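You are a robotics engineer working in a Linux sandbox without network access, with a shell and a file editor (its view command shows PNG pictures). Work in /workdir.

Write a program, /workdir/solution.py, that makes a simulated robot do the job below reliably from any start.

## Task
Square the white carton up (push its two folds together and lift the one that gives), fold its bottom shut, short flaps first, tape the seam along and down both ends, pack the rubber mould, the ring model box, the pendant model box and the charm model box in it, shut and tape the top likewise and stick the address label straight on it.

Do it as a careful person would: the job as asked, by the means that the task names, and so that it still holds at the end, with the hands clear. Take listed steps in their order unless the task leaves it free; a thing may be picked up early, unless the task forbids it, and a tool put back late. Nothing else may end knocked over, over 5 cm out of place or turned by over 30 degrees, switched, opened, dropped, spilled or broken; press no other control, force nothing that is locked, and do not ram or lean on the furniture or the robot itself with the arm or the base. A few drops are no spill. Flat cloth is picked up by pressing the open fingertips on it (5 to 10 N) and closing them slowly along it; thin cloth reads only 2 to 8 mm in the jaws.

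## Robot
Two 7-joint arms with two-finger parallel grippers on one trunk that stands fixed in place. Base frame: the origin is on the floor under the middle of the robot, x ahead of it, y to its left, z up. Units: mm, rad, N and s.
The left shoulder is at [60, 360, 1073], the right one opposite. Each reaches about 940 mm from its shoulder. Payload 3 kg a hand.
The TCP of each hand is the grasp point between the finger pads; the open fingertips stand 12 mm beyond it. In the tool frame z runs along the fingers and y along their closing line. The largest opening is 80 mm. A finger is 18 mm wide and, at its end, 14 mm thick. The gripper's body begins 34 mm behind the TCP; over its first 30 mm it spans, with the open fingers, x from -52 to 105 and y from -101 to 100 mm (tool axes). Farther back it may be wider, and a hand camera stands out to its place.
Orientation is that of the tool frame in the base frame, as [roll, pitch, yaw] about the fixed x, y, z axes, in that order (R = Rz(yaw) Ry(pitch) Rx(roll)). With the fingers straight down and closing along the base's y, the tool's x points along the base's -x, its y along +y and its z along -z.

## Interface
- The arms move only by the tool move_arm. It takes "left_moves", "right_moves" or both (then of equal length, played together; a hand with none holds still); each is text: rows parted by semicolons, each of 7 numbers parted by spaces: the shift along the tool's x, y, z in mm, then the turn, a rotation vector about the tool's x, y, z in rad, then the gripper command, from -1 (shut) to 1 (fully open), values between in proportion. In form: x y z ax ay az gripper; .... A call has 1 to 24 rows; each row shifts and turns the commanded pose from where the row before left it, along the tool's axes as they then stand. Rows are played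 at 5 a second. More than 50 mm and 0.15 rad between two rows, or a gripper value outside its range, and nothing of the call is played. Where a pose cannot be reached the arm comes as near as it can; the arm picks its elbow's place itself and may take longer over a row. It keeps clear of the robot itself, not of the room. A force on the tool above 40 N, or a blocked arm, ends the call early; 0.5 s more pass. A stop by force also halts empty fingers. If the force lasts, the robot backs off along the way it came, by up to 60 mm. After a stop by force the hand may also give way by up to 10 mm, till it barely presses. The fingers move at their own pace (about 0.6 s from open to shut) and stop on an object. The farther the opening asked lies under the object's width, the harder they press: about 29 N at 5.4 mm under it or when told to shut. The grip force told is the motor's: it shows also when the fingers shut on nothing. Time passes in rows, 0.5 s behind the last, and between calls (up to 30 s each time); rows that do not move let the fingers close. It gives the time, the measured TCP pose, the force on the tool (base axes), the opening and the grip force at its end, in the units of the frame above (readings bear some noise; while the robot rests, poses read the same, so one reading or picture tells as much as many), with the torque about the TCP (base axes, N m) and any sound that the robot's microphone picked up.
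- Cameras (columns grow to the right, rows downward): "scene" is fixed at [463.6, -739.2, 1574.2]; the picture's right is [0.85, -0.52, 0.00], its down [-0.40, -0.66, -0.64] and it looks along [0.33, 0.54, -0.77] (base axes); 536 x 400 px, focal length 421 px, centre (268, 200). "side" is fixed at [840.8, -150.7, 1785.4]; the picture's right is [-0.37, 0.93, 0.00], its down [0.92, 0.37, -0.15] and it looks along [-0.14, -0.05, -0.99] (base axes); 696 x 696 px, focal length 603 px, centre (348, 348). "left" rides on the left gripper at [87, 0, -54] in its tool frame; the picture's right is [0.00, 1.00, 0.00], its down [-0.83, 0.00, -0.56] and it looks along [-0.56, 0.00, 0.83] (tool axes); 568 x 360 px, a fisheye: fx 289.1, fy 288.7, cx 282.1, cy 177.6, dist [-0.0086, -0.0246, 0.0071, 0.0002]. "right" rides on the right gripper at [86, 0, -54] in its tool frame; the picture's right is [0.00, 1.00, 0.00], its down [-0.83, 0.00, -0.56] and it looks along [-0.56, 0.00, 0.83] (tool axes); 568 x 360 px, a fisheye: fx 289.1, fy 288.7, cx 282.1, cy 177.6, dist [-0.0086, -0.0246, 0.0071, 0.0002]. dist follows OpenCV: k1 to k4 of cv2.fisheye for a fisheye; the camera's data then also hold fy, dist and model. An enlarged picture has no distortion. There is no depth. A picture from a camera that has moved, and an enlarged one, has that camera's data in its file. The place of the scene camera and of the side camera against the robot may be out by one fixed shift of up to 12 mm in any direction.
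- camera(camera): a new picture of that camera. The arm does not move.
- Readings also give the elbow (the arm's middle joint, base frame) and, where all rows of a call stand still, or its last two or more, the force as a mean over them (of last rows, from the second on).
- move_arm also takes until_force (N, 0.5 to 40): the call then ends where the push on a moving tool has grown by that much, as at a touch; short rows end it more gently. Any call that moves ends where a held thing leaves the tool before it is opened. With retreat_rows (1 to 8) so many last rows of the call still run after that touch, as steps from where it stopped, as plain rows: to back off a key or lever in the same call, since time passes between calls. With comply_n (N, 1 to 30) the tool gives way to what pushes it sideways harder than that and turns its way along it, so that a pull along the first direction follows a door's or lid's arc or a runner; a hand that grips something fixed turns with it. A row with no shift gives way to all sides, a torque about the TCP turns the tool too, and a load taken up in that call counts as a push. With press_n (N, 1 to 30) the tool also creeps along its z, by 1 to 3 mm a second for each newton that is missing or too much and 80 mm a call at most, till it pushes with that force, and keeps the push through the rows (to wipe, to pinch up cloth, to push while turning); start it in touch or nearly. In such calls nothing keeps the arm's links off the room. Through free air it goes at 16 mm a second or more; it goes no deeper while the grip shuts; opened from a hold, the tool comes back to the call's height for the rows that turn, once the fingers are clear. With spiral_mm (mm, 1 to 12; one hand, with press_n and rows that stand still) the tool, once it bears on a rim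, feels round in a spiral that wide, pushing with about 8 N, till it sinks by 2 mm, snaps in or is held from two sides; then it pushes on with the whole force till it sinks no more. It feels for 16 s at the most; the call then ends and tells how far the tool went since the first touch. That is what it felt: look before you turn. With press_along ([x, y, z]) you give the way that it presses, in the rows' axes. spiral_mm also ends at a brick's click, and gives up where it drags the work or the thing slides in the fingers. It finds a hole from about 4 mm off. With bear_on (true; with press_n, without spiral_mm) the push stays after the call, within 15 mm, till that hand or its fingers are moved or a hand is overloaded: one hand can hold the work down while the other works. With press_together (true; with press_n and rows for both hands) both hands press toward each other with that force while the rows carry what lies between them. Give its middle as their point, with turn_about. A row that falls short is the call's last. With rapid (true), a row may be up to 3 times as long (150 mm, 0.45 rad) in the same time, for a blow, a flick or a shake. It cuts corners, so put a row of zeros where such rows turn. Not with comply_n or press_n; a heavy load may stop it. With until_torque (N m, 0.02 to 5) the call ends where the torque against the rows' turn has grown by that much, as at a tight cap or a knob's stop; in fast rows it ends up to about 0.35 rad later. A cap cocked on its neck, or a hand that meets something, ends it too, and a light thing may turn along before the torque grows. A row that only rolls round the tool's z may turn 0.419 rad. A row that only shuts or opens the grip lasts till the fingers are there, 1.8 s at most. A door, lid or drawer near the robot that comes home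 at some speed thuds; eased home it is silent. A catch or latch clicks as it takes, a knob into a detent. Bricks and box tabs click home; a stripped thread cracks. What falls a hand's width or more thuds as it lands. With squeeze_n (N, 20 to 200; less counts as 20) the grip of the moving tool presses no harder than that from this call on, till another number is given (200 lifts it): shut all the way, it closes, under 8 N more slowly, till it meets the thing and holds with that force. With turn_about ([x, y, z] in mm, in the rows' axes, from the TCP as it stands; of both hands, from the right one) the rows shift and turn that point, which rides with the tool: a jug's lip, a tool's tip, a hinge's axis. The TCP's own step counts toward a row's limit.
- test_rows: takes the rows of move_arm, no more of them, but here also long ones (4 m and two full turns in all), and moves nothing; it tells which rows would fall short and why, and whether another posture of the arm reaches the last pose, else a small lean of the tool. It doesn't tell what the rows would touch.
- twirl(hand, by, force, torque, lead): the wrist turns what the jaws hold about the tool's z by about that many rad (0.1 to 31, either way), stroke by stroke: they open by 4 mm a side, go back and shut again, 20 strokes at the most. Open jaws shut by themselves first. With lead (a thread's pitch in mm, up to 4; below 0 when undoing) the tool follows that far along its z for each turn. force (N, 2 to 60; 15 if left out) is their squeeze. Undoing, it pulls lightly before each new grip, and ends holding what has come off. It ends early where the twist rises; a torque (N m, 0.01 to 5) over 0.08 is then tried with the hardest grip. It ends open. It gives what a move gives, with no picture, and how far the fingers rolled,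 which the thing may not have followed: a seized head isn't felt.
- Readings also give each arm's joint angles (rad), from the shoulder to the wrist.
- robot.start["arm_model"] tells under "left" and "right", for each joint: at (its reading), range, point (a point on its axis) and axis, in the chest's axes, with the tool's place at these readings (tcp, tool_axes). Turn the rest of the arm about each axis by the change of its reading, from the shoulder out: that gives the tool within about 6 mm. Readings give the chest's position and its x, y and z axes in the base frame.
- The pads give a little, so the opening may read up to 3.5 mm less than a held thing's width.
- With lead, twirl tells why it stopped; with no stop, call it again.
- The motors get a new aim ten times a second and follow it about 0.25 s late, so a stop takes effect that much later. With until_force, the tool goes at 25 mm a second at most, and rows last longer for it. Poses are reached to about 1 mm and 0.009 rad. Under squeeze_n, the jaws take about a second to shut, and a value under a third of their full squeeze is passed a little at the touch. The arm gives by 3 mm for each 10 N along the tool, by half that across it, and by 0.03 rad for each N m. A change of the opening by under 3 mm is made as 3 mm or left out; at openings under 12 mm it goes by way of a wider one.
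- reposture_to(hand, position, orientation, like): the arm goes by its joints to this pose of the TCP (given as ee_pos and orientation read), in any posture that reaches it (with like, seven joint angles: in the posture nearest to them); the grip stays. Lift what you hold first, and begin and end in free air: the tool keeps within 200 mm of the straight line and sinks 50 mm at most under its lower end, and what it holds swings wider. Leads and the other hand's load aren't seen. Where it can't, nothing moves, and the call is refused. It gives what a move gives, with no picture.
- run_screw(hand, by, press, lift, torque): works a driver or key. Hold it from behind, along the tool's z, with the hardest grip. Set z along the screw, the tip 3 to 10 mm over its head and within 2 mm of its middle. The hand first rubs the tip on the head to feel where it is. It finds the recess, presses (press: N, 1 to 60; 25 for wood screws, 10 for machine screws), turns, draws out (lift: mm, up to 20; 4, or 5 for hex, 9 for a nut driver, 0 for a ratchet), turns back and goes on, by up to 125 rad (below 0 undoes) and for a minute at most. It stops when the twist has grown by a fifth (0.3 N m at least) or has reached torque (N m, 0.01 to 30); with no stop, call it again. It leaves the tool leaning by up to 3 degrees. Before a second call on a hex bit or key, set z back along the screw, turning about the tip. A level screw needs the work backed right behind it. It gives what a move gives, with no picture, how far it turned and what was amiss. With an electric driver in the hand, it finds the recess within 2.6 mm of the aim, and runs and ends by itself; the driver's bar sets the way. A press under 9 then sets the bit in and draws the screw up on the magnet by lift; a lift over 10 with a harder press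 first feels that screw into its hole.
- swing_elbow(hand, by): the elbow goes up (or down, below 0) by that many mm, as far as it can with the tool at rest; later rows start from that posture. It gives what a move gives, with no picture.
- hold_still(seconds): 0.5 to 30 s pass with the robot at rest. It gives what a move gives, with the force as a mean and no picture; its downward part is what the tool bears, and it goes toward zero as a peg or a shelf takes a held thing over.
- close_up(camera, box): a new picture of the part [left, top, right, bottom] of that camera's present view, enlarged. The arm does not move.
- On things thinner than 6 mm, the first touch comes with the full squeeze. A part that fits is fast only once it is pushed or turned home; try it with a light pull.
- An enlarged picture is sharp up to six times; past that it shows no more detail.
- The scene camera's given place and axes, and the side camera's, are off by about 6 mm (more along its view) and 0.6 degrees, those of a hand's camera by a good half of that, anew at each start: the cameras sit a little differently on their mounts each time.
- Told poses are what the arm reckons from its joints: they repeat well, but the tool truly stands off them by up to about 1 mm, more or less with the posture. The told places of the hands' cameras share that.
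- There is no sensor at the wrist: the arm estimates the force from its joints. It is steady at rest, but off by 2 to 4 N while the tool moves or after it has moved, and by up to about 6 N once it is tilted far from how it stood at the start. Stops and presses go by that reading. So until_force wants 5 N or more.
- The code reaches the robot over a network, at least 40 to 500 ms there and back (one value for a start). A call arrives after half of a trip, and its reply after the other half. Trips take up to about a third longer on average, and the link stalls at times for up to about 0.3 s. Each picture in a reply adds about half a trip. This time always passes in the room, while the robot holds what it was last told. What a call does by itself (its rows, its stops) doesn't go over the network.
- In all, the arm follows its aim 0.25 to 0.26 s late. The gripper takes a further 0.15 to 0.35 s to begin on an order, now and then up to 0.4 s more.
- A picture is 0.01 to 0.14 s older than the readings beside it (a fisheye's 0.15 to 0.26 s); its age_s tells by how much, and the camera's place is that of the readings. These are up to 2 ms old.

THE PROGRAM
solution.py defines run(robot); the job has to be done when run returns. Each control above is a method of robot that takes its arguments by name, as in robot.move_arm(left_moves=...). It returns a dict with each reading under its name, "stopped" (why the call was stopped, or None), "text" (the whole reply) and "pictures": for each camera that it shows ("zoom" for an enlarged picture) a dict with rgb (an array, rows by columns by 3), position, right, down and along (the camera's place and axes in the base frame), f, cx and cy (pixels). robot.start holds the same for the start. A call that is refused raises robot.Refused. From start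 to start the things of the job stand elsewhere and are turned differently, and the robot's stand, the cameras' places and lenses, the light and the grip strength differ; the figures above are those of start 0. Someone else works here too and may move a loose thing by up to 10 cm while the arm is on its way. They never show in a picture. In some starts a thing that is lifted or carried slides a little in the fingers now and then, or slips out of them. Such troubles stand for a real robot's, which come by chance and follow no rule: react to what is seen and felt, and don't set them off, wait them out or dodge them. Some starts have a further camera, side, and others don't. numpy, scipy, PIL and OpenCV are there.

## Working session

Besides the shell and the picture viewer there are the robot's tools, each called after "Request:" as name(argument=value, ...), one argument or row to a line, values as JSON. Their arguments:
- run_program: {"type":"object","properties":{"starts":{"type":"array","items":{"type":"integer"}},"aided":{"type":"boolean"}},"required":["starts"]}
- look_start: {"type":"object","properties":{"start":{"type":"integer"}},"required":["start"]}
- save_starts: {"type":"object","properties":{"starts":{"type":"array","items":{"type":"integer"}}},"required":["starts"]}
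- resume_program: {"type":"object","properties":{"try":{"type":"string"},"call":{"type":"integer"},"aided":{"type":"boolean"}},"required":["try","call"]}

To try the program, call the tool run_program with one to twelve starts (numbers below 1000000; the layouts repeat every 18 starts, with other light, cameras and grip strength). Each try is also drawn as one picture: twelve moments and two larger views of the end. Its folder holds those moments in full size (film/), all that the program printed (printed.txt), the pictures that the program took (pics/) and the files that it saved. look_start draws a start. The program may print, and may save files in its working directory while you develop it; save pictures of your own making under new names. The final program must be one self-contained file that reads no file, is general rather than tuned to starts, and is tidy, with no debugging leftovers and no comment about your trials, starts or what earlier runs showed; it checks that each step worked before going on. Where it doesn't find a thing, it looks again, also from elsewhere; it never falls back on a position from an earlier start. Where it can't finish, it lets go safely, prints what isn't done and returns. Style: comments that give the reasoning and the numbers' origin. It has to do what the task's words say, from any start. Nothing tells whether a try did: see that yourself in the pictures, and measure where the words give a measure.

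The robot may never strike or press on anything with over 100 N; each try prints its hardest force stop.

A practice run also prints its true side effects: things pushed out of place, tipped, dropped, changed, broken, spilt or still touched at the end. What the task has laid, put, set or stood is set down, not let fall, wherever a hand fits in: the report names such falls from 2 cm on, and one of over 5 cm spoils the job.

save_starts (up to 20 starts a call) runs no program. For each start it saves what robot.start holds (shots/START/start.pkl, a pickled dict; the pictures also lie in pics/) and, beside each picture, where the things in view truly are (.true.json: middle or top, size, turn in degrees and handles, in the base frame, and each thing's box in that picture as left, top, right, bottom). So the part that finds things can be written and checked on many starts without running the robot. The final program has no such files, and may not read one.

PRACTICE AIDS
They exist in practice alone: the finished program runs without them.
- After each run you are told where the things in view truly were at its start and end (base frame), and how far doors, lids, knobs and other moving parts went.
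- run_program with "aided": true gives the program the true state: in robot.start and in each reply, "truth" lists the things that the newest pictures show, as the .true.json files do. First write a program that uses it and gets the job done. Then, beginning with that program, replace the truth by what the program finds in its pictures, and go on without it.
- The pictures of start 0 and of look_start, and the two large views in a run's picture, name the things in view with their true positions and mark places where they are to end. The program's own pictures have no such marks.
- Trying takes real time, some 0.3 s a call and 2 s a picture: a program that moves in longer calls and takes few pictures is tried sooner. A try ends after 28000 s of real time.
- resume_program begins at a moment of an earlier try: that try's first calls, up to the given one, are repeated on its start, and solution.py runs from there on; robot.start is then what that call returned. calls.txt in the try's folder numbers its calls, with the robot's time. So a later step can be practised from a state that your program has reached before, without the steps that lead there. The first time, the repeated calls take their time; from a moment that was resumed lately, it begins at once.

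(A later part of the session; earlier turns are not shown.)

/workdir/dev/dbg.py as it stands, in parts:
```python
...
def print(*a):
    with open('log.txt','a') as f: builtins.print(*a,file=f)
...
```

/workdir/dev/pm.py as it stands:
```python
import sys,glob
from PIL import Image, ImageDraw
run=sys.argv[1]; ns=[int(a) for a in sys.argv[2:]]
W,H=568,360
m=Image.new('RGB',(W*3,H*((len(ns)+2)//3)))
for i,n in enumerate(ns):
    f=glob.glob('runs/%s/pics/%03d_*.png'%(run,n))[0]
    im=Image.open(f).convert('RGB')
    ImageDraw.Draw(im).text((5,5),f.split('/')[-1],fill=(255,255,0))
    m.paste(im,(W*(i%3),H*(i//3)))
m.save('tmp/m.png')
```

Request:
run_program(
  starts=[103,104,108,109,110,111,112,113],
)

```text
start 103: the program ran to its end; ended at 3883 s after 2092 calls; force stops 0; side effects: none; picture: runs/108_start103/film.png
truly, at the start (base frame, mm): white carton middle [541.0, -111.0, 742.0], turned -96.0 degrees; rubber mould middle [510.0, 80.0, 750.0], turned 19.0 degrees; white carton inside top [500.0, -107.0, 818.0], turned -96.0 degrees; ring model box middle [417.0, 76.0, 758.0], turned 2.0 degrees; pendant model box middle [506.0, 281.0, 755.0], turned 59.0 degrees; charm model box middle [623.0, 258.0, 755.0], turned -105.0 degrees; address label middle [719.0, 113.0, 815.0], turned -61.0 degrees; white carton left wall middle [544.0, -81.0, 748.0], turned to 2.0 degrees (shut 90.0, open 0.0); white carton back wall middle [526.0, -261.0, 751.0], turned to 178.0 degrees (shut 90.0, open 0.0); white carton left bottom flap middle [462.0, -73.0, 748.0], turned to 0.0 degrees (shut 90.0, open 0.0); white carton front bottom flap middle [456.0, -103.0, 742.0], turned to 0.0 degrees (shut 90.0, open 0.0); white carton back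 bottom flap middle [440.0, -252.0, 751.0], turned to 0.0 degrees (shut 90.0, open 0.0); white carton left top flap middle [626.0, -90.0, 748.0], turned to 0.0 degrees (shut 90.0, open 0.0); white carton front top flap middle [627.0, -120.0, 742.0], turned to 0.0 degrees (shut 90.0, open 0.0); white carton back top flap middle [612.0, -269.0, 751.0], turned to 0.0 degrees (shut 90.0, open 0.0); white carton right wall middle [523.0, -291.0, 744.0], turned to 2.0 degrees (shut 90.0, open 0.0)
truly, at the end (base frame, mm): white carton middle [513.0, -168.0, 790.0], turned 175.0 degrees; rubber mould middle [521.0, -50.0, 754.0], turned 175.0 degrees; white carton inside top [519.0, -92.0, 748.0], turned 175.0 degrees; ring model box middle [514.0, -133.0, 762.0], turned -95.0 degrees; pendant model box middle [519.0, -56.0, 779.0], turned 86.0 degrees; charm model box middle [513.0, -131.0, 794.0], turned 85.0 degrees; address label middle [719.0, 113.0, 815.0], turned -61.0 degrees
truly, parts that move: white carton left wall turns from 90 (shut) to 0 (open) degrees: 2 at the start, 2 to 100 on the way, 88.9 at the end; white carton back wall turns from 90 (shut) to 0 (open) degrees: 178 at the start, 80 to 178 on the way, 91.1 at the end; white carton left bottom flap turns from 90 (shut) to 0 (open) degrees: 0 at the start, 0 to 109.2 on the way, 89.7 at the end; white carton front bottom flap turns from 90 (shut) to 0 (open) degrees: 0 at the start, -1.7 to 90.3 on the way, 90 at the end; white carton back bottom flap turns from 90 (shut) to 0 (open) degrees: 0 at the start, -1.5 to 90.3 on the way, 90 at the end; white carton left top flap turns from 90 (shut) to 0 (open) degrees: 0 at the start, 0 to 107.9 on the way, 87.4 at the end; white carton front top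 flap turns from 90 (shut) to 0 (open) degrees: 0 at the start, -1.9 to 90.3 on the way, 45 at the end; white carton back top flap turns from 90 (shut) to 0 (open) degrees: 0 at the start, -1.5 to 90.3 on the way, 43.2 at the end
Trouble: stopped in row 6 (right hand): the held thing left the tool; the commanded pose is now the measured one
Trouble: the gun does not lie on its side
Trouble: the gun does not lie on its side
Trouble: the gun does not lie on its side
Trouble: the gun does not lie on its side
Trouble: the gun does not lie on its side
Trouble: the gun does not lie on its side
Trouble: the gun does not lie on its side
Not done: tape the top; stick the label on

start 104: the program ran to its end; ended at 1612 s after 969 calls; force stops 0; side effects: none; picture: runs/108_start104/film.png
truly, at the start (base frame, mm): white carton middle [534.0, -145.0, 742.0], turned -23.0 degrees; rubber mould middle [559.0, 93.0, 750.0], turned 115.0 degrees; white carton inside top [518.0, -184.0, 818.0], turned -23.0 degrees; ring model box middle [446.0, 104.0, 758.0], turned 145.0 degrees; pendant model box middle [629.0, 267.0, 755.0], turned -126.0 degrees; charm model box middle [509.0, 232.0, 755.0], turned 178.0 degrees; address label middle [728.0, 75.0, 815.0], turned -103.0 degrees; white carton back bottom flap middle [638.0, -284.0, 751.0], turned to 0.0 degrees (shut 90.0, open 0.0); white carton front bottom flap middle [500.0, -224.0, 742.0], turned to 0.0 degrees (shut 90.0, open 0.0); white carton back wall middle [672.0, -204.0, 751.0], turned to 178.0 degrees (shut 90.0, open 0.0); white carton left bottom flap middle [474.0, -209.0, 748.0], turned to 0.0 degrees (shut 90.0, open 0.0); white carton left wall middle [507.0, -133.0, 748.0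], turned to 2.0 degrees (shut 90.0, open 0.0); white carton back top flap middle [706.0, -125.0, 751.0], turned to 0.0 degrees (shut 90.0, open 0.0); carton leaflet middle [913.0, -317.0, 873.0], turned -90.0 degrees; white carton front top flap middle [568.0, -66.0, 742.0], turned to 0.0 degrees (shut 90.0, open 0.0); red tape gun middle [603.0, -606.0, 769.0], turned 23.0 degrees
truly, at the end (base frame, mm): white carton middle [574.0, -176.0, 790.0], turned 168.0 degrees; rubber mould middle [598.0, -60.0, 754.0], turned -12.0 degrees; white carton inside top [590.0, -101.0, 748.0], turned 168.0 degrees; ring model box middle [578.0, -143.0, 762.0], turned -12.0 degrees; pendant model box middle [595.0, -68.0, 779.0], turned -101.0 degrees; charm model box middle [580.0, -141.0, 795.0], turned 78.0 degrees; address label middle [595.0, -68.0, 840.0], turned -102.0 degrees
truly, parts that move: white carton back bottom flap turns from 90 (shut) to 0 (open) degrees: 0 at the start, -1.5 to 90.3 on the way, 90 at the end; white carton front bottom flap turns from 90 (shut) to 0 (open) degrees: 0 at the start, -1.5 to 90.3 on the way, 90 at the end; white carton back wall turns from 90 (shut) to 0 (open) degrees: 178 at the start, 79.5 to 178 on the way, 90.6 at the end; white carton left bottom flap turns from 90 (shut) to 0 (open) degrees: 0 at the start, 0 to 109.2 on the way, 89.7 at the end; white carton left wall turns from 90 (shut) to 0 (open) degrees: 2 at the start, 2 to 100.5 on the way, 89.4 at the end; white carton back top flap turns from 90 (shut) to 0 (open) degrees: 0 at the start, -1 to 90.3 on the way, 90.2 at the end; white carton front top flap turns from 90 (shut) to 0 (open) degrees: 0 at the start, -1.5 to 90.3 on the way, 90.2 at the end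; white carton left top flap turns from 90 (shut) to 0 (open) degrees: 0 at the start, 0 to 107 on the way, 89.9 at the end
Trouble: stopped in row 5 (right hand): the held thing left the tool; the commanded pose is now the measured one
Done.

start 108: the program ran to its end; ended at 1674 s after 991 calls; force stops 0; side effects: none; picture: runs/108_start108/film.png
truly, at the start (base frame, mm): white carton middle [691.0, -287.0, 742.0], turned -70.0 degrees; rubber mould middle [670.0, 6.0, 750.0], turned 47.0 degrees; white carton inside top [652.0, -302.0, 818.0], turned -70.0 degrees; ring model box middle [591.0, -114.0, 758.0], turned 56.0 degrees; pendant model box middle [572.0, 30.0, 755.0], turned -119.0 degrees; charm model box middle [727.0, 161.0, 755.0], turned -25.0 degrees; address label middle [805.0, -32.0, 815.0], turned -98.0 degrees; label feeder middle [831.0, -36.0, 777.0], turned -98.0 degrees; white carton left bottom flap middle [603.0, -288.0, 748.0], turned to 0.0 degrees (shut 90.0, open 0.0); white carton front bottom flap middle [610.0, -317.0, 742.0], turned to 0.0 degrees (shut 90.0, open 0.0); white carton back bottom flap middle [662.0, -458.0, 751.0], turned to 0.0 degrees (shut 90.0, open 0.0); white carton left wall middle [681.0, -259.0, 748.0], turned to 2.0 degrees (shut 90.0, open 0.0); covering rubber slab middle [725.0, 500.0, 745.0], turned -90.0 degrees
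truly, at the end (base frame, mm): white carton middle [595.0, -275.0, 790.0], turned 168.0 degrees; rubber mould middle [618.0, -162.0, 754.0], turned 168.0 degrees; white carton inside top [611.0, -200.0, 748.0], turned 168.0 degrees; ring model box middle [600.0, -241.0, 762.0], turned 167.0 degrees; pendant model box middle [622.0, -164.0, 779.0], turned 77.0 degrees; charm model box middle [601.0, -243.0, 795.0], turned 168.0 degrees; address label middle [616.0, -170.0, 840.0], turned -102.0 degrees
truly, parts that move: white carton left bottom flap turns from 90 (shut) to 0 (open) degrees: 0 at the start, 0 to 108.6 on the way, 89.7 at the end; white carton front bottom flap turns from 90 (shut) to 0 (open) degrees: 0 at the start, -1.7 to 90.3 on the way, 90 at the end; white carton back bottom flap turns from 90 (shut) to 0 (open) degrees: 0 at the start, -1.5 to 90.3 on the way, 90 at the end; white carton left wall turns from 90 (shut) to 0 (open) degrees: 2 at the start, 2 to 98.8 on the way, 88.9 at the end; white carton left top flap turns from 90 (shut) to 0 (open) degrees: 0 at the start, 0 to 106.9 on the way, 89.9 at the end; white carton front top flap turns from 90 (shut) to 0 (open) degrees: 0 at the start, -1.7 to 90.3 on the way, 90.2 at the end; white carton back wall turns from 90 (shut) to 0 (open) degrees: 178 at the start, 81.2 to 178 on the way, 91.1 at the end; white carton back top flap turns from 90 (shut) to 0 (open) degrees: 0 at the start, -1.5 to 90.3 on the way, 90.2 at the end
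Done.

start 109: the program ran to its end; ended at 1682 s after 888 calls; force stops 0; side effects: none; picture: runs/108_start109/film.png
truly, at the start (base frame, mm): white carton middle [669.0, -246.0, 742.0], turned -101.0 degrees; rubber mould middle [746.0, 132.0, 750.0], turned 62.0 degrees; white carton inside top [628.0, -238.0, 818.0], turned -101.0 degrees; ring model box middle [506.0, -6.0, 758.0], turned -138.0 degrees; pendant model box middle [529.0, 130.0, 755.0], turned 177.0 degrees; charm model box middle [598.0, -23.0, 755.0], turned 115.0 degrees; address label middle [750.0, 8.0, 815.0], turned -99.0 degrees; label feeder middle [776.0, 4.0, 777.0], turned -99.0 degrees; white carton back bottom flap middle [556.0, -376.0, 751.0], turned to 0.0 degrees (shut 90.0, open 0.0); white carton front bottom flap middle [585.0, -229.0, 742.0], turned to 0.0 degrees (shut 90.0, open 0.0); white carton left bottom flap middle [594.0, -200.0, 748.0], turned to 0.0 degrees (shut 90.0, open 0.0); white carton right bottom flap middle [554.0, -407.0, 744.0], turned to -0.0 degrees (shut 90.0, open 0.0); white carton back wall middle [640.0, -393.0, 751.0], turned to 178.0 degrees (shut 90.0, open 0.0); white carton left wall middle [675.0, -216.0, 748.0], turned to 2.0 degrees (shut 90.0, open 0.0); white carton right wall middle [635.0, -423.0, 744.0], turned to 2.0 degrees (shut 90.0, open 0.0); white carton back top flap middle [725.0, -410.0, 751.0], turned to 0.0 degrees (shut 90.0, open 0.0)
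truly, at the end (base frame, mm): white carton middle [594.0, -274.0, 790.0], turned 168.0 degrees; rubber mould middle [616.0, -159.0, 754.0], turned 168.0 degrees; white carton inside top [610.0, -199.0, 748.0], turned 168.0 degrees; ring model box middle [600.0, -243.0, 762.0], turned 78.0 degrees; pendant model box middle [616.0, -165.0, 779.0], turned 78.0 degrees; charm model box middle [601.0, -237.0, 795.0], turned 79.0 degrees; address label middle [617.0, -167.0, 840.0], turned -102.0 degrees
truly, parts that move: white carton back bottom flap turns from 90 (shut) to 0 (open) degrees: 0 at the start, -1.5 to 90.3 on the way, 90 at the end; white carton front bottom flap turns from 90 (shut) to 0 (open) degrees: 0 at the start, -1.5 to 90.3 on the way, 90 at the end; white carton left bottom flap turns from 90 (shut) to 0 (open) degrees: 0 at the start, 0 to 106.3 on the way, 89.7 at the end; white carton right bottom flap turns from 90 (shut) to 0 (open) degrees: -0 at the start, -0 to 107.7 on the way, 89.7 at the end; white carton back wall turns from 90 (shut) to 0 (open) degrees: 178 at the start, 79.3 to 178 on the way, 91 at the end; white carton left wall turns from 90 (shut) to 0 (open) degrees: 2 at the start, 2 to 100.7 on the way, 89 at the end; white carton right wall turns from 90 (shut) to 0 (open) degrees: 2 at the start, 2 to 100.7 on the way, 89 at the end; white carton back top flap turns from 90 (shut) to 0 (open) degrees: 0 at the start, -1.5 to 90.3 on the way, 90 at the end
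Done.

start 110: the program ran to its end; ended at 1842 s after 904 calls; force stops 0; side effects: none; picture: runs/108_start110/film.png
truly, at the start (base frame, mm): white carton middle [540.0, -135.0, 742.0], turned -65.0 degrees; rubber mould middle [586.0, 121.0, 750.0], turned -176.0 degrees; white carton inside top [502.0, -153.0, 818.0], turned -65.0 degrees; ring model box middle [472.0, 45.0, 758.0], turned -29.0 degrees; pendant model box middle [540.0, 205.0, 755.0], turned 1.0 degrees; charm model box middle [476.0, 132.0, 755.0], turned 164.0 degrees; address label middle [700.0, 172.0, 815.0], turned -83.0 degrees; white carton back bottom flap middle [525.0, -307.0, 751.0], turned to 0.0 degrees (shut 90.0, open 0.0); label feeder middle [726.0, 175.0, 777.0], turned -83.0 degrees; white carton right bottom flap middle [542.0, -333.0, 744.0], turned to -0.0 degrees (shut 90.0, open 0.0); white carton front bottom flap middle [462.0, -172.0, 742.0], turned to 0.0 degrees (shut 90.0, open 0.0); white carton back wall middle [604.0, -271.0, 751.0], turned to 178.0 degrees (shut 90.0, open 0.0); white carton left bottom flap middle [453.0, -143.0, 748.0], turned to 0.0 degrees (shut 90.0, open 0.0); white carton left wall middle [527.0, -108.0, 748.0], turned to 2.0 degrees (shut 90.0, open 0.0); white carton back top flap middle [682.0, -234.0, 751.0], turned to 0.0 degrees (shut 90.0, open 0.0); white carton front top flap middle [618.0, -98.0, 742.0], turned to 0.0 degrees (shut 90.0, open 0.0)
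truly, at the end (base frame, mm): white carton middle [594.0, -238.0, 790.0], turned -179.0 degrees; rubber mould middle [592.0, -110.0, 756.0], turned -89.0 degrees; white carton inside top [593.0, -161.0, 748.0], turned -179.0 degrees; ring model box middle [592.0, -205.0, 762.0], turned -180.0 degrees; pendant model box middle [589.0, -125.0, 781.0], turned 90.0 degrees; charm model box middle [589.0, -203.0, 795.0], turned -90.0 degrees; address label middle [593.0, -126.0, 840.0], turned -90.0 degrees
truly, parts that move: white carton back bottom flap turns from 90 (shut) to 0 (open) degrees: 0 at the start, -16.2 to 90.3 on the way, 89.9 at the end; white carton right bottom flap turns from 90 (shut) to 0 (open) degrees: -0 at the start, -0 to 107.4 on the way, 89.7 at the end; white carton front bottom flap turns from 90 (shut) to 0 (open) degrees: 0 at the start, -16.9 to 90.3 on the way, 89.9 at the end; white carton back wall turns from 90 (shut) to 0 (open) degrees: 178 at the start, 79.7 to 178 on the way, 91 at the end; white carton left bottom flap turns from 90 (shut) to 0 (open) degrees: 0 at the start, 0 to 109.9 on the way, 89.7 at the end; white carton left wall turns from 90 (shut) to 0 (open) degrees: 2 at the start, 2 to 100.3 on the way, 89 at the end; white carton back top flap turns from 90 (shut) to 0 (open) degrees: 0 at the start, -1.5 to 90.3 on the way, 90.2 at the end; white carton front top flap turns from 90 (shut) to 0 (open) degrees: 0 at the start, -1.5 to 90.3 on the way, 90.2 at the end
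Done.

start 111: the program ran to its end; ended at 1840 s after 1015 calls; force stops 0; side effects: none; picture: runs/108_start111/film.png
truly, at the start (base frame, mm): white carton middle [519.0, -210.0, 742.0], turned -31.0 degrees; rubber mould middle [535.0, 26.0, 750.0], turned -10.0 degrees; white carton inside top [497.0, -246.0, 818.0], turned -31.0 degrees; ring model box middle [385.0, -1.0, 758.0], turned -112.0 degrees; pendant model box middle [434.0, 122.0, 755.0], turned 21.0 degrees; charm model box middle [566.0, 181.0, 755.0], turned 125.0 degrees; address label middle [640.0, -5.0, 815.0], turned -103.0 degrees; white carton back bottom flap middle [602.0, -362.0, 751.0], turned to 0.0 degrees (shut 90.0, open 0.0); red tape gun middle [597.0, -507.0, 769.0], turned 12.0 degrees; white carton front bottom flap middle [474.0, -284.0, 742.0], turned to 0.0 degrees (shut 90.0, open 0.0); white carton back wall middle [647.0, -288.0, 751.0], turned to 178.0 degrees (shut 90.0, open 0.0); white carton left bottom flap middle [450.0, -265.0, 748.0], turned to 0.0 degrees (shut 90.0, open 0.0); white carton left wall middle [493.0, -194.0, 748.0], turned to 2.0 degrees (shut 90.0, open 0.0); white carton back top flap middle [692.0, -214.0, 751.0], turned to 0.0 degrees (shut 90.0, open 0.0); label feeder middle [665.0, -11.0, 777.0], turned -103.0 degrees; white carton front top flap middle [564.0, -136.0, 742.0], turned to 0.0 degrees (shut 90.0, open 0.0)
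truly, at the end (base frame, mm): white carton middle [599.0, -298.0, 790.0], turned -179.0 degrees; rubber mould middle [599.0, -179.0, 754.0], turned -179.0 degrees; white carton inside top [598.0, -221.0, 748.0], turned -179.0 degrees; ring model box middle [597.0, -267.0, 762.0], turned -90.0 degrees; pendant model box middle [598.0, -186.0, 779.0], turned 91.0 degrees; charm model box middle [596.0, -261.0, 795.0], turned -90.0 degrees; address label middle [607.0, -187.0, 840.0], turned -89.0 degrees
truly, parts that move: white carton back bottom flap turns from 90 (shut) to 0 (open) degrees: 0 at the start, -1.5 to 90.3 on the way, 90 at the end; white carton front bottom flap turns from 90 (shut) to 0 (open) degrees: 0 at the start, -1.5 to 90.3 on the way, 90 at the end; white carton back wall turns from 90 (shut) to 0 (open) degrees: 178 at the start, 80.9 to 178 on the way, 91.1 at the end; white carton left bottom flap turns from 90 (shut) to 0 (open) degrees: 0 at the start, 0 to 111.6 on the way, 89.7 at the end; white carton left wall turns from 90 (shut) to 0 (open) degrees: 2 at the start, 2 to 99.1 on the way, 88.9 at the end; white carton back top flap turns from 90 (shut) to 0 (open) degrees: 0 at the start, -1.3 to 90.3 on the way, 90.1 at the end; white carton front top flap turns from 90 (shut) to 0 (open) degrees: 0 at the start, -1.5 to 90.3 on the way, 90 at the end; white carton left top flap turns from 90 (shut) to 0 (open) degrees: 0 at the start, 0 to 109.4 on the way, 89.7 at the end
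Done.

start 112: the program ran to its end; ended at 1911 s after 1073 calls; force stops 1, the hardest at 45 N; side effects: none; picture: runs/108_start112/film.png
truly, at the start (base frame, mm): white carton middle [550.0, -173.0, 742.0], turned -27.0 degrees; rubber mould middle [526.0, 73.0, 750.0], turned 163.0 degrees; white carton inside top [531.0, -211.0, 818.0], turned -27.0 degrees; ring model box middle [442.0, 94.0, 758.0], turned -19.0 degrees; pendant model box middle [493.0, 306.0, 755.0], turned -137.0 degrees; charm model box middle [530.0, 208.0, 755.0], turned -31.0 degrees; address label middle [657.0, 210.0, 815.0], turned -115.0 degrees; label feeder middle [681.0, 199.0, 777.0], turned -115.0 degrees; white carton back bottom flap middle [645.0, -318.0, 751.0], turned to 0.0 degrees (shut 90.0, open 0.0); white carton back wall middle [684.0, -240.0, 751.0], turned to 178.0 degrees (shut 90.0, open 0.0); white carton right bottom flap middle [674.0, -328.0, 744.0], turned to -0.0 degrees (shut 90.0, open 0.0); white carton front bottom flap middle [511.0, -250.0, 742.0], turned to 0.0 degrees (shut 90.0, open 0.0); white carton left bottom flap middle [486.0, -233.0, 748.0], turned to 0.0 degrees (shut 90.0, open 0.0); white carton left wall middle [523.0, -160.0, 748.0], turned to 2.0 degrees (shut 90.0, open 0.0); white carton back top flap middle [723.0, -163.0, 751.0], turned to 0.0 degrees (shut 90.0, open 0.0); white carton right top flap middle [748.0, -180.0, 744.0], turned to -0.0 degrees (shut 90.0, open 0.0)
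truly, at the end (base frame, mm): white carton middle [588.0, -235.0, 790.0], turned 168.0 degrees; rubber mould middle [615.0, -121.0, 754.0], turned 168.0 degrees; white carton inside top [604.0, -160.0, 748.0], turned 168.0 degrees; ring model box middle [593.0, -201.0, 762.0], turned -11.0 degrees; pendant model box middle [611.0, -127.0, 779.0], turned -102.0 degrees; charm model box middle [593.0, -205.0, 795.0], turned 168.0 degrees; address label middle [611.0, -122.0, 840.0], turned -102.0 degrees
truly, parts that move: white carton back bottom flap turns from 90 (shut) to 0 (open) degrees: 0 at the start, -16.4 to 90.3 on the way, 89.9 at the end; white carton back wall turns from 90 (shut) to 0 (open) degrees: 178 at the start, 80.1 to 178 on the way, 91 at the end; white carton right bottom flap turns from 90 (shut) to 0 (open) degrees: -0 at the start, -0 to 108.6 on the way, 89.7 at the end; white carton front bottom flap turns from 90 (shut) to 0 (open) degrees: 0 at the start, -16.1 to 90.3 on the way, 89.9 at the end; white carton left bottom flap turns from 90 (shut) to 0 (open) degrees: 0 at the start, 0 to 107.8 on the way, 89.7 at the end; white carton left wall turns from 90 (shut) to 0 (open) degrees: 2 at the start, 2 to 99.9 on the way, 89 at the end; white carton back top flap turns from 90 (shut) to 0 (open) degrees: 0 at the start, -1.5 to 90.3 on the way, 90.2 at the end; white carton right top flap turns from 90 (shut) to 0 (open) degrees: -0 at the start, -0 to 107.4 on the way, 89.9 at the end
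Trouble: there is no room to grasp the charm model box
Trouble: stopped in row 1 (right hand): the force on the tool passed its limit at 45 N (the readings are from after the stop); the commanded pose is now the measured one
Trouble: the carton is not as expected
Trouble: the tape does not run along the seam and down both ends
Done.

start 113: the program ran to its end; ended at 2740 s after 1407 calls; force stops 0; side effects: none; picture: runs/108_start113/film.png
truly, at the start (base frame, mm): white carton middle [637.0, -157.0, 742.0], turned -125.0 degrees; rubber mould middle [487.0, -33.0, 750.0], turned -2.0 degrees; white carton inside top [603.0, -133.0, 818.0], turned -125.0 degrees; ring model box middle [596.0, 44.0, 758.0], turned -110.0 degrees; pendant model box middle [641.0, 177.0, 755.0], turned 110.0 degrees; charm model box middle [561.0, 283.0, 755.0], turned 29.0 degrees; address label middle [780.0, 71.0, 815.0], turned -82.0 degrees; white carton back bottom flap middle [481.0, -231.0, 751.0], turned to 0.0 degrees (shut 90.0, open 0.0); white carton back wall middle [552.0, -280.0, 751.0], turned to 178.0 degrees (shut 90.0, open 0.0); white carton right bottom flap middle [467.0, -258.0, 744.0], turned to -0.0 degrees (shut 90.0, open 0.0); white carton front bottom flap middle [566.0, -107.0, 742.0], turned to 0.0 degrees (shut 90.0, open 0.0); white carton left bottom flap middle [587.0, -85.0, 748.0], turned to 0.0 degrees (shut 90.0, open 0.0); white carton left wall middle [654.0, -132.0, 748.0], turned to 2.0 degrees (shut 90.0, open 0.0); white carton back top flap middle [623.0, -329.0, 751.0], turned to 0.0 degrees (shut 90.0, open 0.0); white carton front top flap middle [708.0, -206.0, 742.0], turned to 0.0 degrees (shut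 90.0, open 0.0); white carton left top flap middle [722.0, -179.0, 748.0], turned to 0.0 degrees (shut 90.0, open 0.0)
truly, at the end (base frame, mm): white carton middle [658.0, -192.0, 790.0], turned 163.0 degrees; rubber mould middle [692.0, -80.0, 754.0], turned 163.0 degrees; white carton inside top [680.0, -119.0, 748.0], turned 163.0 degrees; ring model box middle [667.0, -160.0, 762.0], turned 163.0 degrees; pendant model box middle [689.0, -88.0, 779.0], turned -106.0 degrees; address label middle [780.0, 71.0, 815.0], turned -82.0 degrees
truly, parts that move: white carton back bottom flap turns from 90 (shut) to 0 (open) degrees: 0 at the start, -16 to 90.3 on the way, 90 at the end; white carton back wall turns from 90 (shut) to 0 (open) degrees: 178 at the start, 81.1 to 178 on the way, 91 at the end; white carton right bottom flap turns from 90 (shut) to 0 (open) degrees: -0 at the start, -0 to 108.8 on the way, 89.7 at the end; white carton front bottom flap turns from 90 (shut) to 0 (open) degrees: 0 at the start, -16.6 to 90.3 on the way, 90 at the end; white carton left bottom flap turns from 90 (shut) to 0 (open) degrees: 0 at the start, 0 to 100.9 on the way, 89.7 at the end; white carton left wall turns from 90 (shut) to 0 (open) degrees: 2 at the start, 2 to 98.9 on the way, 89 at the end; white carton back top flap turns from 90 (shut) to 0 (open) degrees: 0 at the start, -15.4 to 90.3 on the way, 90 at the end; white carton front top flap turns from 90 (shut) to 0 (open) degrees: 0 at the start, -16.2 to 90.3 on the way, 89.9 at the end
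Trouble: there is no room to grasp the ring model box
Trouble: the carton is not as expected
Trouble: the tape does not run along the seam and down both ends
Trouble: the carton is not as expected
Trouble: the tape does not run along the seam and down both ends
Trouble: the carton is not as expected
Trouble: the tape does not run along the seam and down both ends
Trouble: the carton is not as expected
Trouble: the tape does not run along the seam and down both ends
Not done: tape the top; stick the label on
```

```bash
cd /workdir; for s in 103 113 112; do echo; echo == $s; ls runs/108_start$s/pics | grep png | sort -n | awk -F_ '$1>700 && $1<1150' | sed 's/_left.png/l/; s/_right.png/r/' | tr '\n' ' ' | cut -c1-900; done
```

```text
== 103
712r 717r 727r 750r 753r 756r 762l 771r 779r 789l 790r 801l 802r 814l 815r 830l 831r 840l 841r 851r 862r 866r 872l 880r 883r 887r 892r 897r 902r 906r 918r 921r 925r 930r 934r 939r 943r 956r 959r 963r 968r 972r 977r 981r 994r 997r 1001r 1006r 1010r 1015r 1019r 1032r 1036r 1041r 1046r 1050r 1055r 1059r 1066l 1073r 1076r 1080r 1085r 1089r 1093r 1097r 1111r 1114r 1118r 1123r 1127r 1131r 1135r 1147r 

== 113
702l 705l 708l 712l 716l 719l 723l 735l 745r 755r 779r 786l 798l 808r 818r 834r 841l 853l 864r 872r 889r 892r 896r 902l 911r 919r 922r 930r 940l 941r 954l 955r 967l 968r 979l 980r 995l 996r 1006l 1007r 1016r 1027l 1044l 1076r 1080l 1089r 1093r 1099l 1102l 1111r 1115r 1121l 1128r 1136r 1141r 

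== 112
702r 712r 736r 739r 743r 748l 756r 764r 774l 775r 786l 787r 799l 800r 815l 816r 825l 826r 836r 849l 865l 895r 900l 909r 913r 919l 922l 930r 934r 939l 945r 953r 960r 972l 988l 1015r 1019l 1026r 1030r 1035l 1041r 1049r 1055r 1065l 1070l 1080r 1132r 
```

View /workdir/runs/108_start113/film.png

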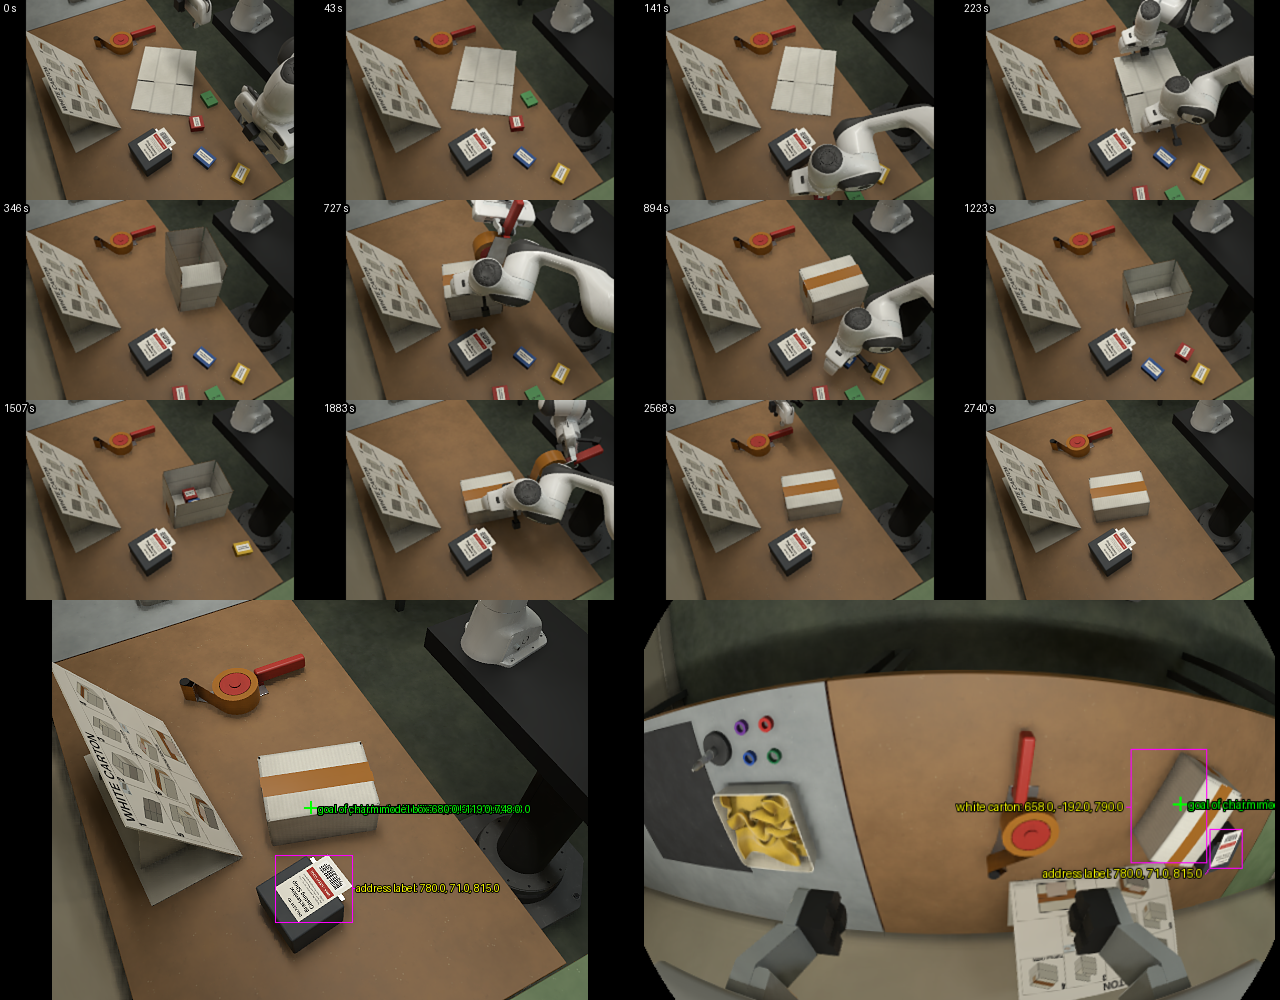

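```bash
cd /workdir && ls runs/108_start113/pics | grep png | sort -n | awk -F_ '$1>1120 && $1<1260' | sed 's/_left.png/l/; s/_right.png/r/' | tr '\n' ' '; python3 dev/pm.py 108_start113 1027 1044 1080 1089 1102 1111
```

```text
1121l 1128r 1136r 1141r 1153l 1171l 1202r 1206l 1215r 1218r 1224l 1227l 1235r 1238r 1244l 1251r 1258r 
```

View /workdir/tmp/m.png

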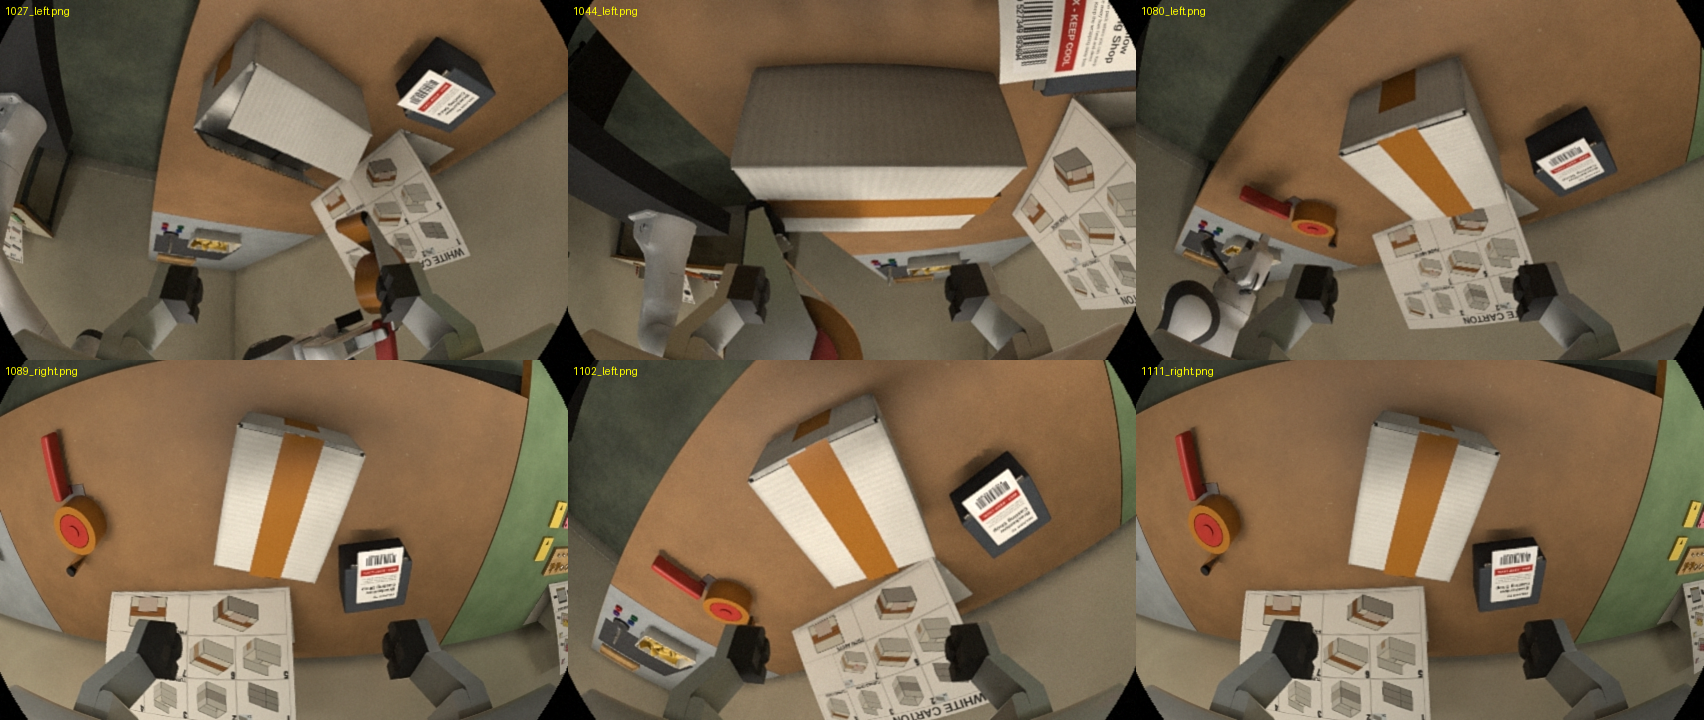

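```bash
cd /workdir && cat > dev/calls.py <<'E'
import sys,glob
run,a,b=sys.argv[1],int(sys.argv[2]),int(sys.argv[3])
C=[l.split() for l in open('runs/%s/calls.txt'%run)]
P=sorted(int(f.split('/')[-1].split('_')[0]) for f in glob.glob('runs/%s/pics/*.png'%run)); P=[p for p in P if p]
cam=[i for i,c in enumerate(C) if c[3]=='camera']; m=dict(zip(P,cam)); inv=dict(zip(cam,P))
print('call',m[a]+1,' '.join('%s%.1f'%({'m':'','r':'r','c':'[%s]'%inv.get(i),'h':'h'}[C[i][3][0]],float(C[i][1])-float(C[i-1][1])) for i in range(m[a],m[b]+1)))
E
python3 dev/calls.py 108_start113 1027 1080; python3 dev/calls.py 108_start113 1153 1206; ls runs/108_start113/pics | grep png | sort -n | awk -F_ '$1>330 && $1<470' | sed 's/_left.png/l/; s/_right.png/r/' | tr '\n' ' '; echo;  python3 dev/calls.py 108_start112 849 900;  python3 dev/calls.py 108_start112 972 1019;  python3 dev/pm.py 108_start103 862 866 880 883 887 892 897 902 906; cp tmp/m.png tmp/m2.png; python3 dev/pm.py 108_start112 849 865 900 972 988 1019
```

```text
call 962 [1027]0.3 1.6 r2.1 r2.0 r1.9 1.0 2.8 1.7 2.8 2.8 3.4 1.0 2.8 2.0 4.4 5.6 3.2 [1044]0.3 5.1 1.2 1.3 5.5 3.5 1.0 1.0 1.0 1.0 1.0 1.0 1.1 2.2 3.2 1.2 1.2 1.2 1.0 3.7 2.2 r2.6 r1.8 r1.7 r1.7 1.0 1.6 5.7 1.2 1.3 1.7 [1076]0.3 r2.4 r2.0 1.0 [1080]0.3
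call 1086 [1153]0.3 1.5 r2.1 r1.9 r1.8 1.1 2.9 1.5 2.9 2.8 3.4 1.0 2.8 2.1 4.5 5.6 3.2 [1171]0.3 5.1 1.3 1.0 1.0 5.6 3.4 1.0 1.2 1.0 1.0 1.0 1.0 1.0 2.4 3.1 1.4 1.2 1.2 1.1 3.6 3.0 r2.2 r1.9 r1.9 1.0 1.5 5.4 1.4 1.2 1.7 [1202]0.2 r2.3 r1.9 1.0 [1206]0.3
333r 336r 342l 345l 348l 351l 354l 362r 376r 383r 395l 413l 444r 448l 455r 458r 465l 468l 
call 791 [849]0.1 1.5 r2.1 r1.8 r1.8 0.8 2.7 1.4 2.7 2.7 3.2 2.5 2.6 4.3 5.4 3.1 [865]0.2 4.5 1.0 1.1 0.8 5.5 3.1 0.8 1.1 1.0 1.1 1.0 1.1 2.1 3.2 1.1 1.0 3.1 2.1 r2.4 r1.6 r1.6 r1.8 0.9 1.2 5.3 1.1 1.1 1.5 [895]0.2 r1.9 r1.6 r1.6 0.8 [900]0.2
call 911 [972]0.2 1.3 r2.2 r1.8 0.9 2.7 1.4 2.7 2.6 3.3 0.8 2.7 2.6 4.3 5.5 3.0 [988]0.3 4.7 1.0 1.1 0.8 5.5 2.7 0.8 0.9 0.8 0.9 0.8 2.1 3.1 3.4 2.1 r2.3 r1.7 r1.6 r2.6 1.6 1.2 5.4 1.1 1.0 1.6 [1015]0.2 r2.1 r1.9 0.9 [1019]0.1
```

View /workdir/tmp/m.png

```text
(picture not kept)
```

View /workdir/tmp/m2.png

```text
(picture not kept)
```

```bash
cd /workdir; awk '/^== 11/{p=1} /^== 12/{p=0} p' runs/106_start56/log.txt | sed 's/  */ /g; s/\[ /[/g' | cut -c1-150 | sed -n 8,48p; for f in runs/09[79]_*/log.txt runs/10[26]_*/log.txt; do echo -n "$f: "; grep -c "^draw_tape aim" $f; done | grep -v ": 0"
```

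```text
 see carton #728 [562.5 -204.9 789.4] 15.2 moved 0.4 0.4 q94/1 sk91.1 [86. 42. 85. 45.] TRUE [561.8 -204.8 790. ] y-165.0 sk[89.0] Kt43 ft45 lt87 rt87
 .draw_tape t=1289 l p[502.7 -222.5 867.3] F[1.3 -1.7 10.1] o79.4
 .draw_tape t=1290 l p[503. -222.7 854.6] F[-0.7 -1.4 12.2] o69.5
draw aim [133. -0. -60.] dev [-1.6 1.9 -0.6] sw 10 F [-0.2 -7.1 -0. ] o22.0 L [-1. -1. 12.]
 heard rip, snap, rip
start_tape aim [83. -0. 13.] dev [8.7 0.9 -2.2] sw 21 F [8. -6. 0.6] o24.7 L [-4. -2. 10.]
 heard rip, rip
draw aim [88. -0. 9.] dev [-3.8 1.2 2.2] sw 21 F [0.6 -6.2 4.5] o22.0 L [-2. -4. 9.]
press_roller aim [87. -0. 7.] dev [-4.4 0.8 4.5] sw 21 F [0.9 -7.2 7.6] o22.0 L [-3. -5. 9.]
 heard rip
draw aim [39. -1. 7.] dev [-4.4 0.9 4. ] sw 16 F [0.7 -5.7 7.5] o22.0 L [-2. -4. 10.]
 .draw_tape t=1304 l p[577.1 -203.8 853.4] F[-4.4 -4.1 11.8] o69.5 | r p[752.5 -150. 1018.4] F[-0.9 -7.2 -0.9] o22.0
 .draw_tape t=1308 l p[584.7 -58.8 925.4] F[-1. 0.1 -2.2] o70.3
 heard rip, rip, rip
 heard rip, rip
draw aim [-99. -1. 7.] dev [4.3 0.1 4.2] sw -16 F [2.6 -5.8 14.5] o22.0 L [-1. -0. -2.]
 INHAND gun [-3. 0. 1.]
 see carton #745 [635.8 -185.1 789.4] 15.6 moved 4.1 0.4 q93/1 sk90.6 [90. 90. 90. 90.] TRUE [636. -185.2 790. ] y-165.0 sk[89.0] Kb90 Kt90 ft90 lt90 
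 .draw_tape t=1319 l p[601.3 -131.9 858.2] F[0.1 -1.9 -0.5] o70.3
 .bear<draw_tape t=1320 l p[601.1 -131.3 854.9] F[0.6 -0.9 2.2] o70.3
 .bear<draw_tape t=1321 l p[601.1 -131.3 854.8] F[-0.3 -0.3 8.8] o70.3
 .bear<draw_tape t=1322 l p[601.1 -131.3 854.7] F[-0.7 0.4 12.8] o70.3
draw aim [-124. 0. -11.] dev [-0.6 0.4 -0.8] sw -70 F [-1.4 -6.5 -0.8] o22.0 L [-0. 0. 12.]
bear aim [-122. 0. -11.] dev [-0.6 0.9 -0.9] sw -70 F [-1.7 -6.2 -3.1] o22.0 L [-1. 1. 12.]
bear aim [-120. 0. -11.] dev [-1.3 0.4 -1.2] sw -70 F [-1.4 -6.1 -1.4] o22.0 L [-1. 1. 12.]
 heard rip
bear aim [-117. 0. -11.] dev [-1.9 0.4 -1.2] sw -70 F [-4.4 -6.7 -2.8] o22.0 L [-1. 1. 13.]
bear aim [-116. 0. -11.] dev [-3. 0.4 -2.4] sw -69 F [-6. -6.4 -3.2] o22.0 L [-1. 1. 13.]
bear aim [-115. 0. -11.] dev [-3.3 0.3 -3. ] sw -69 F [-7. -6.2 -1.8] o22.0 L [0. -1. 12.]
 heard rip, snap, rip
draw aim [-109. 0. -59.] dev [-5.4 1.5 -5. ] sw -68 F [-11.7 -7.3 0.3] o22.0 L [3. -1. 12.]
draw aim [-110. 0. -60.] dev [-1.8 1.8 -1.4] sw -45 F [-3. -5.8 -1.9] o22.0 L [3. -1. 12.]
 heard snap
draw aim [-111. 0. -60.] dev [-3.1 1.4 -2.4] sw -40 F [-5.1 -7.4 0.1] o22.0 L [3. -3. 11.]
draw aim [-140. 0. 68.] dev [-0.3 -0.2 -1.2] sw -20 F [-1.5 -6.8 -2.2] o22.0 L [3. -1. 11.]
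 .draw_tape t=1345 l p[585. -57.4 925. ] F[0.3 -4.1 -1. ] o70.3
 .put t=1352 r p[660.8 -561. 805.7] F[0.1 -0.3 -3.5] o22.0
 .touch<put! t=1357 r p[659.5 -561.6 765.9] F[-0.6 -1.8 -2.2] o22.0
 .put t=1359 r p[659.5 -560.4 826.2] F[-0.4 -0.7 -0.8] o36.1
 .put t=1360 r p[627.3 -586.1 866.1] F[-0.6 -1. -0.5] o79.8
 see gun #771 [624.1 -586.7 739.7] 36.9 moved 2.1 0.2 q93/1 
```

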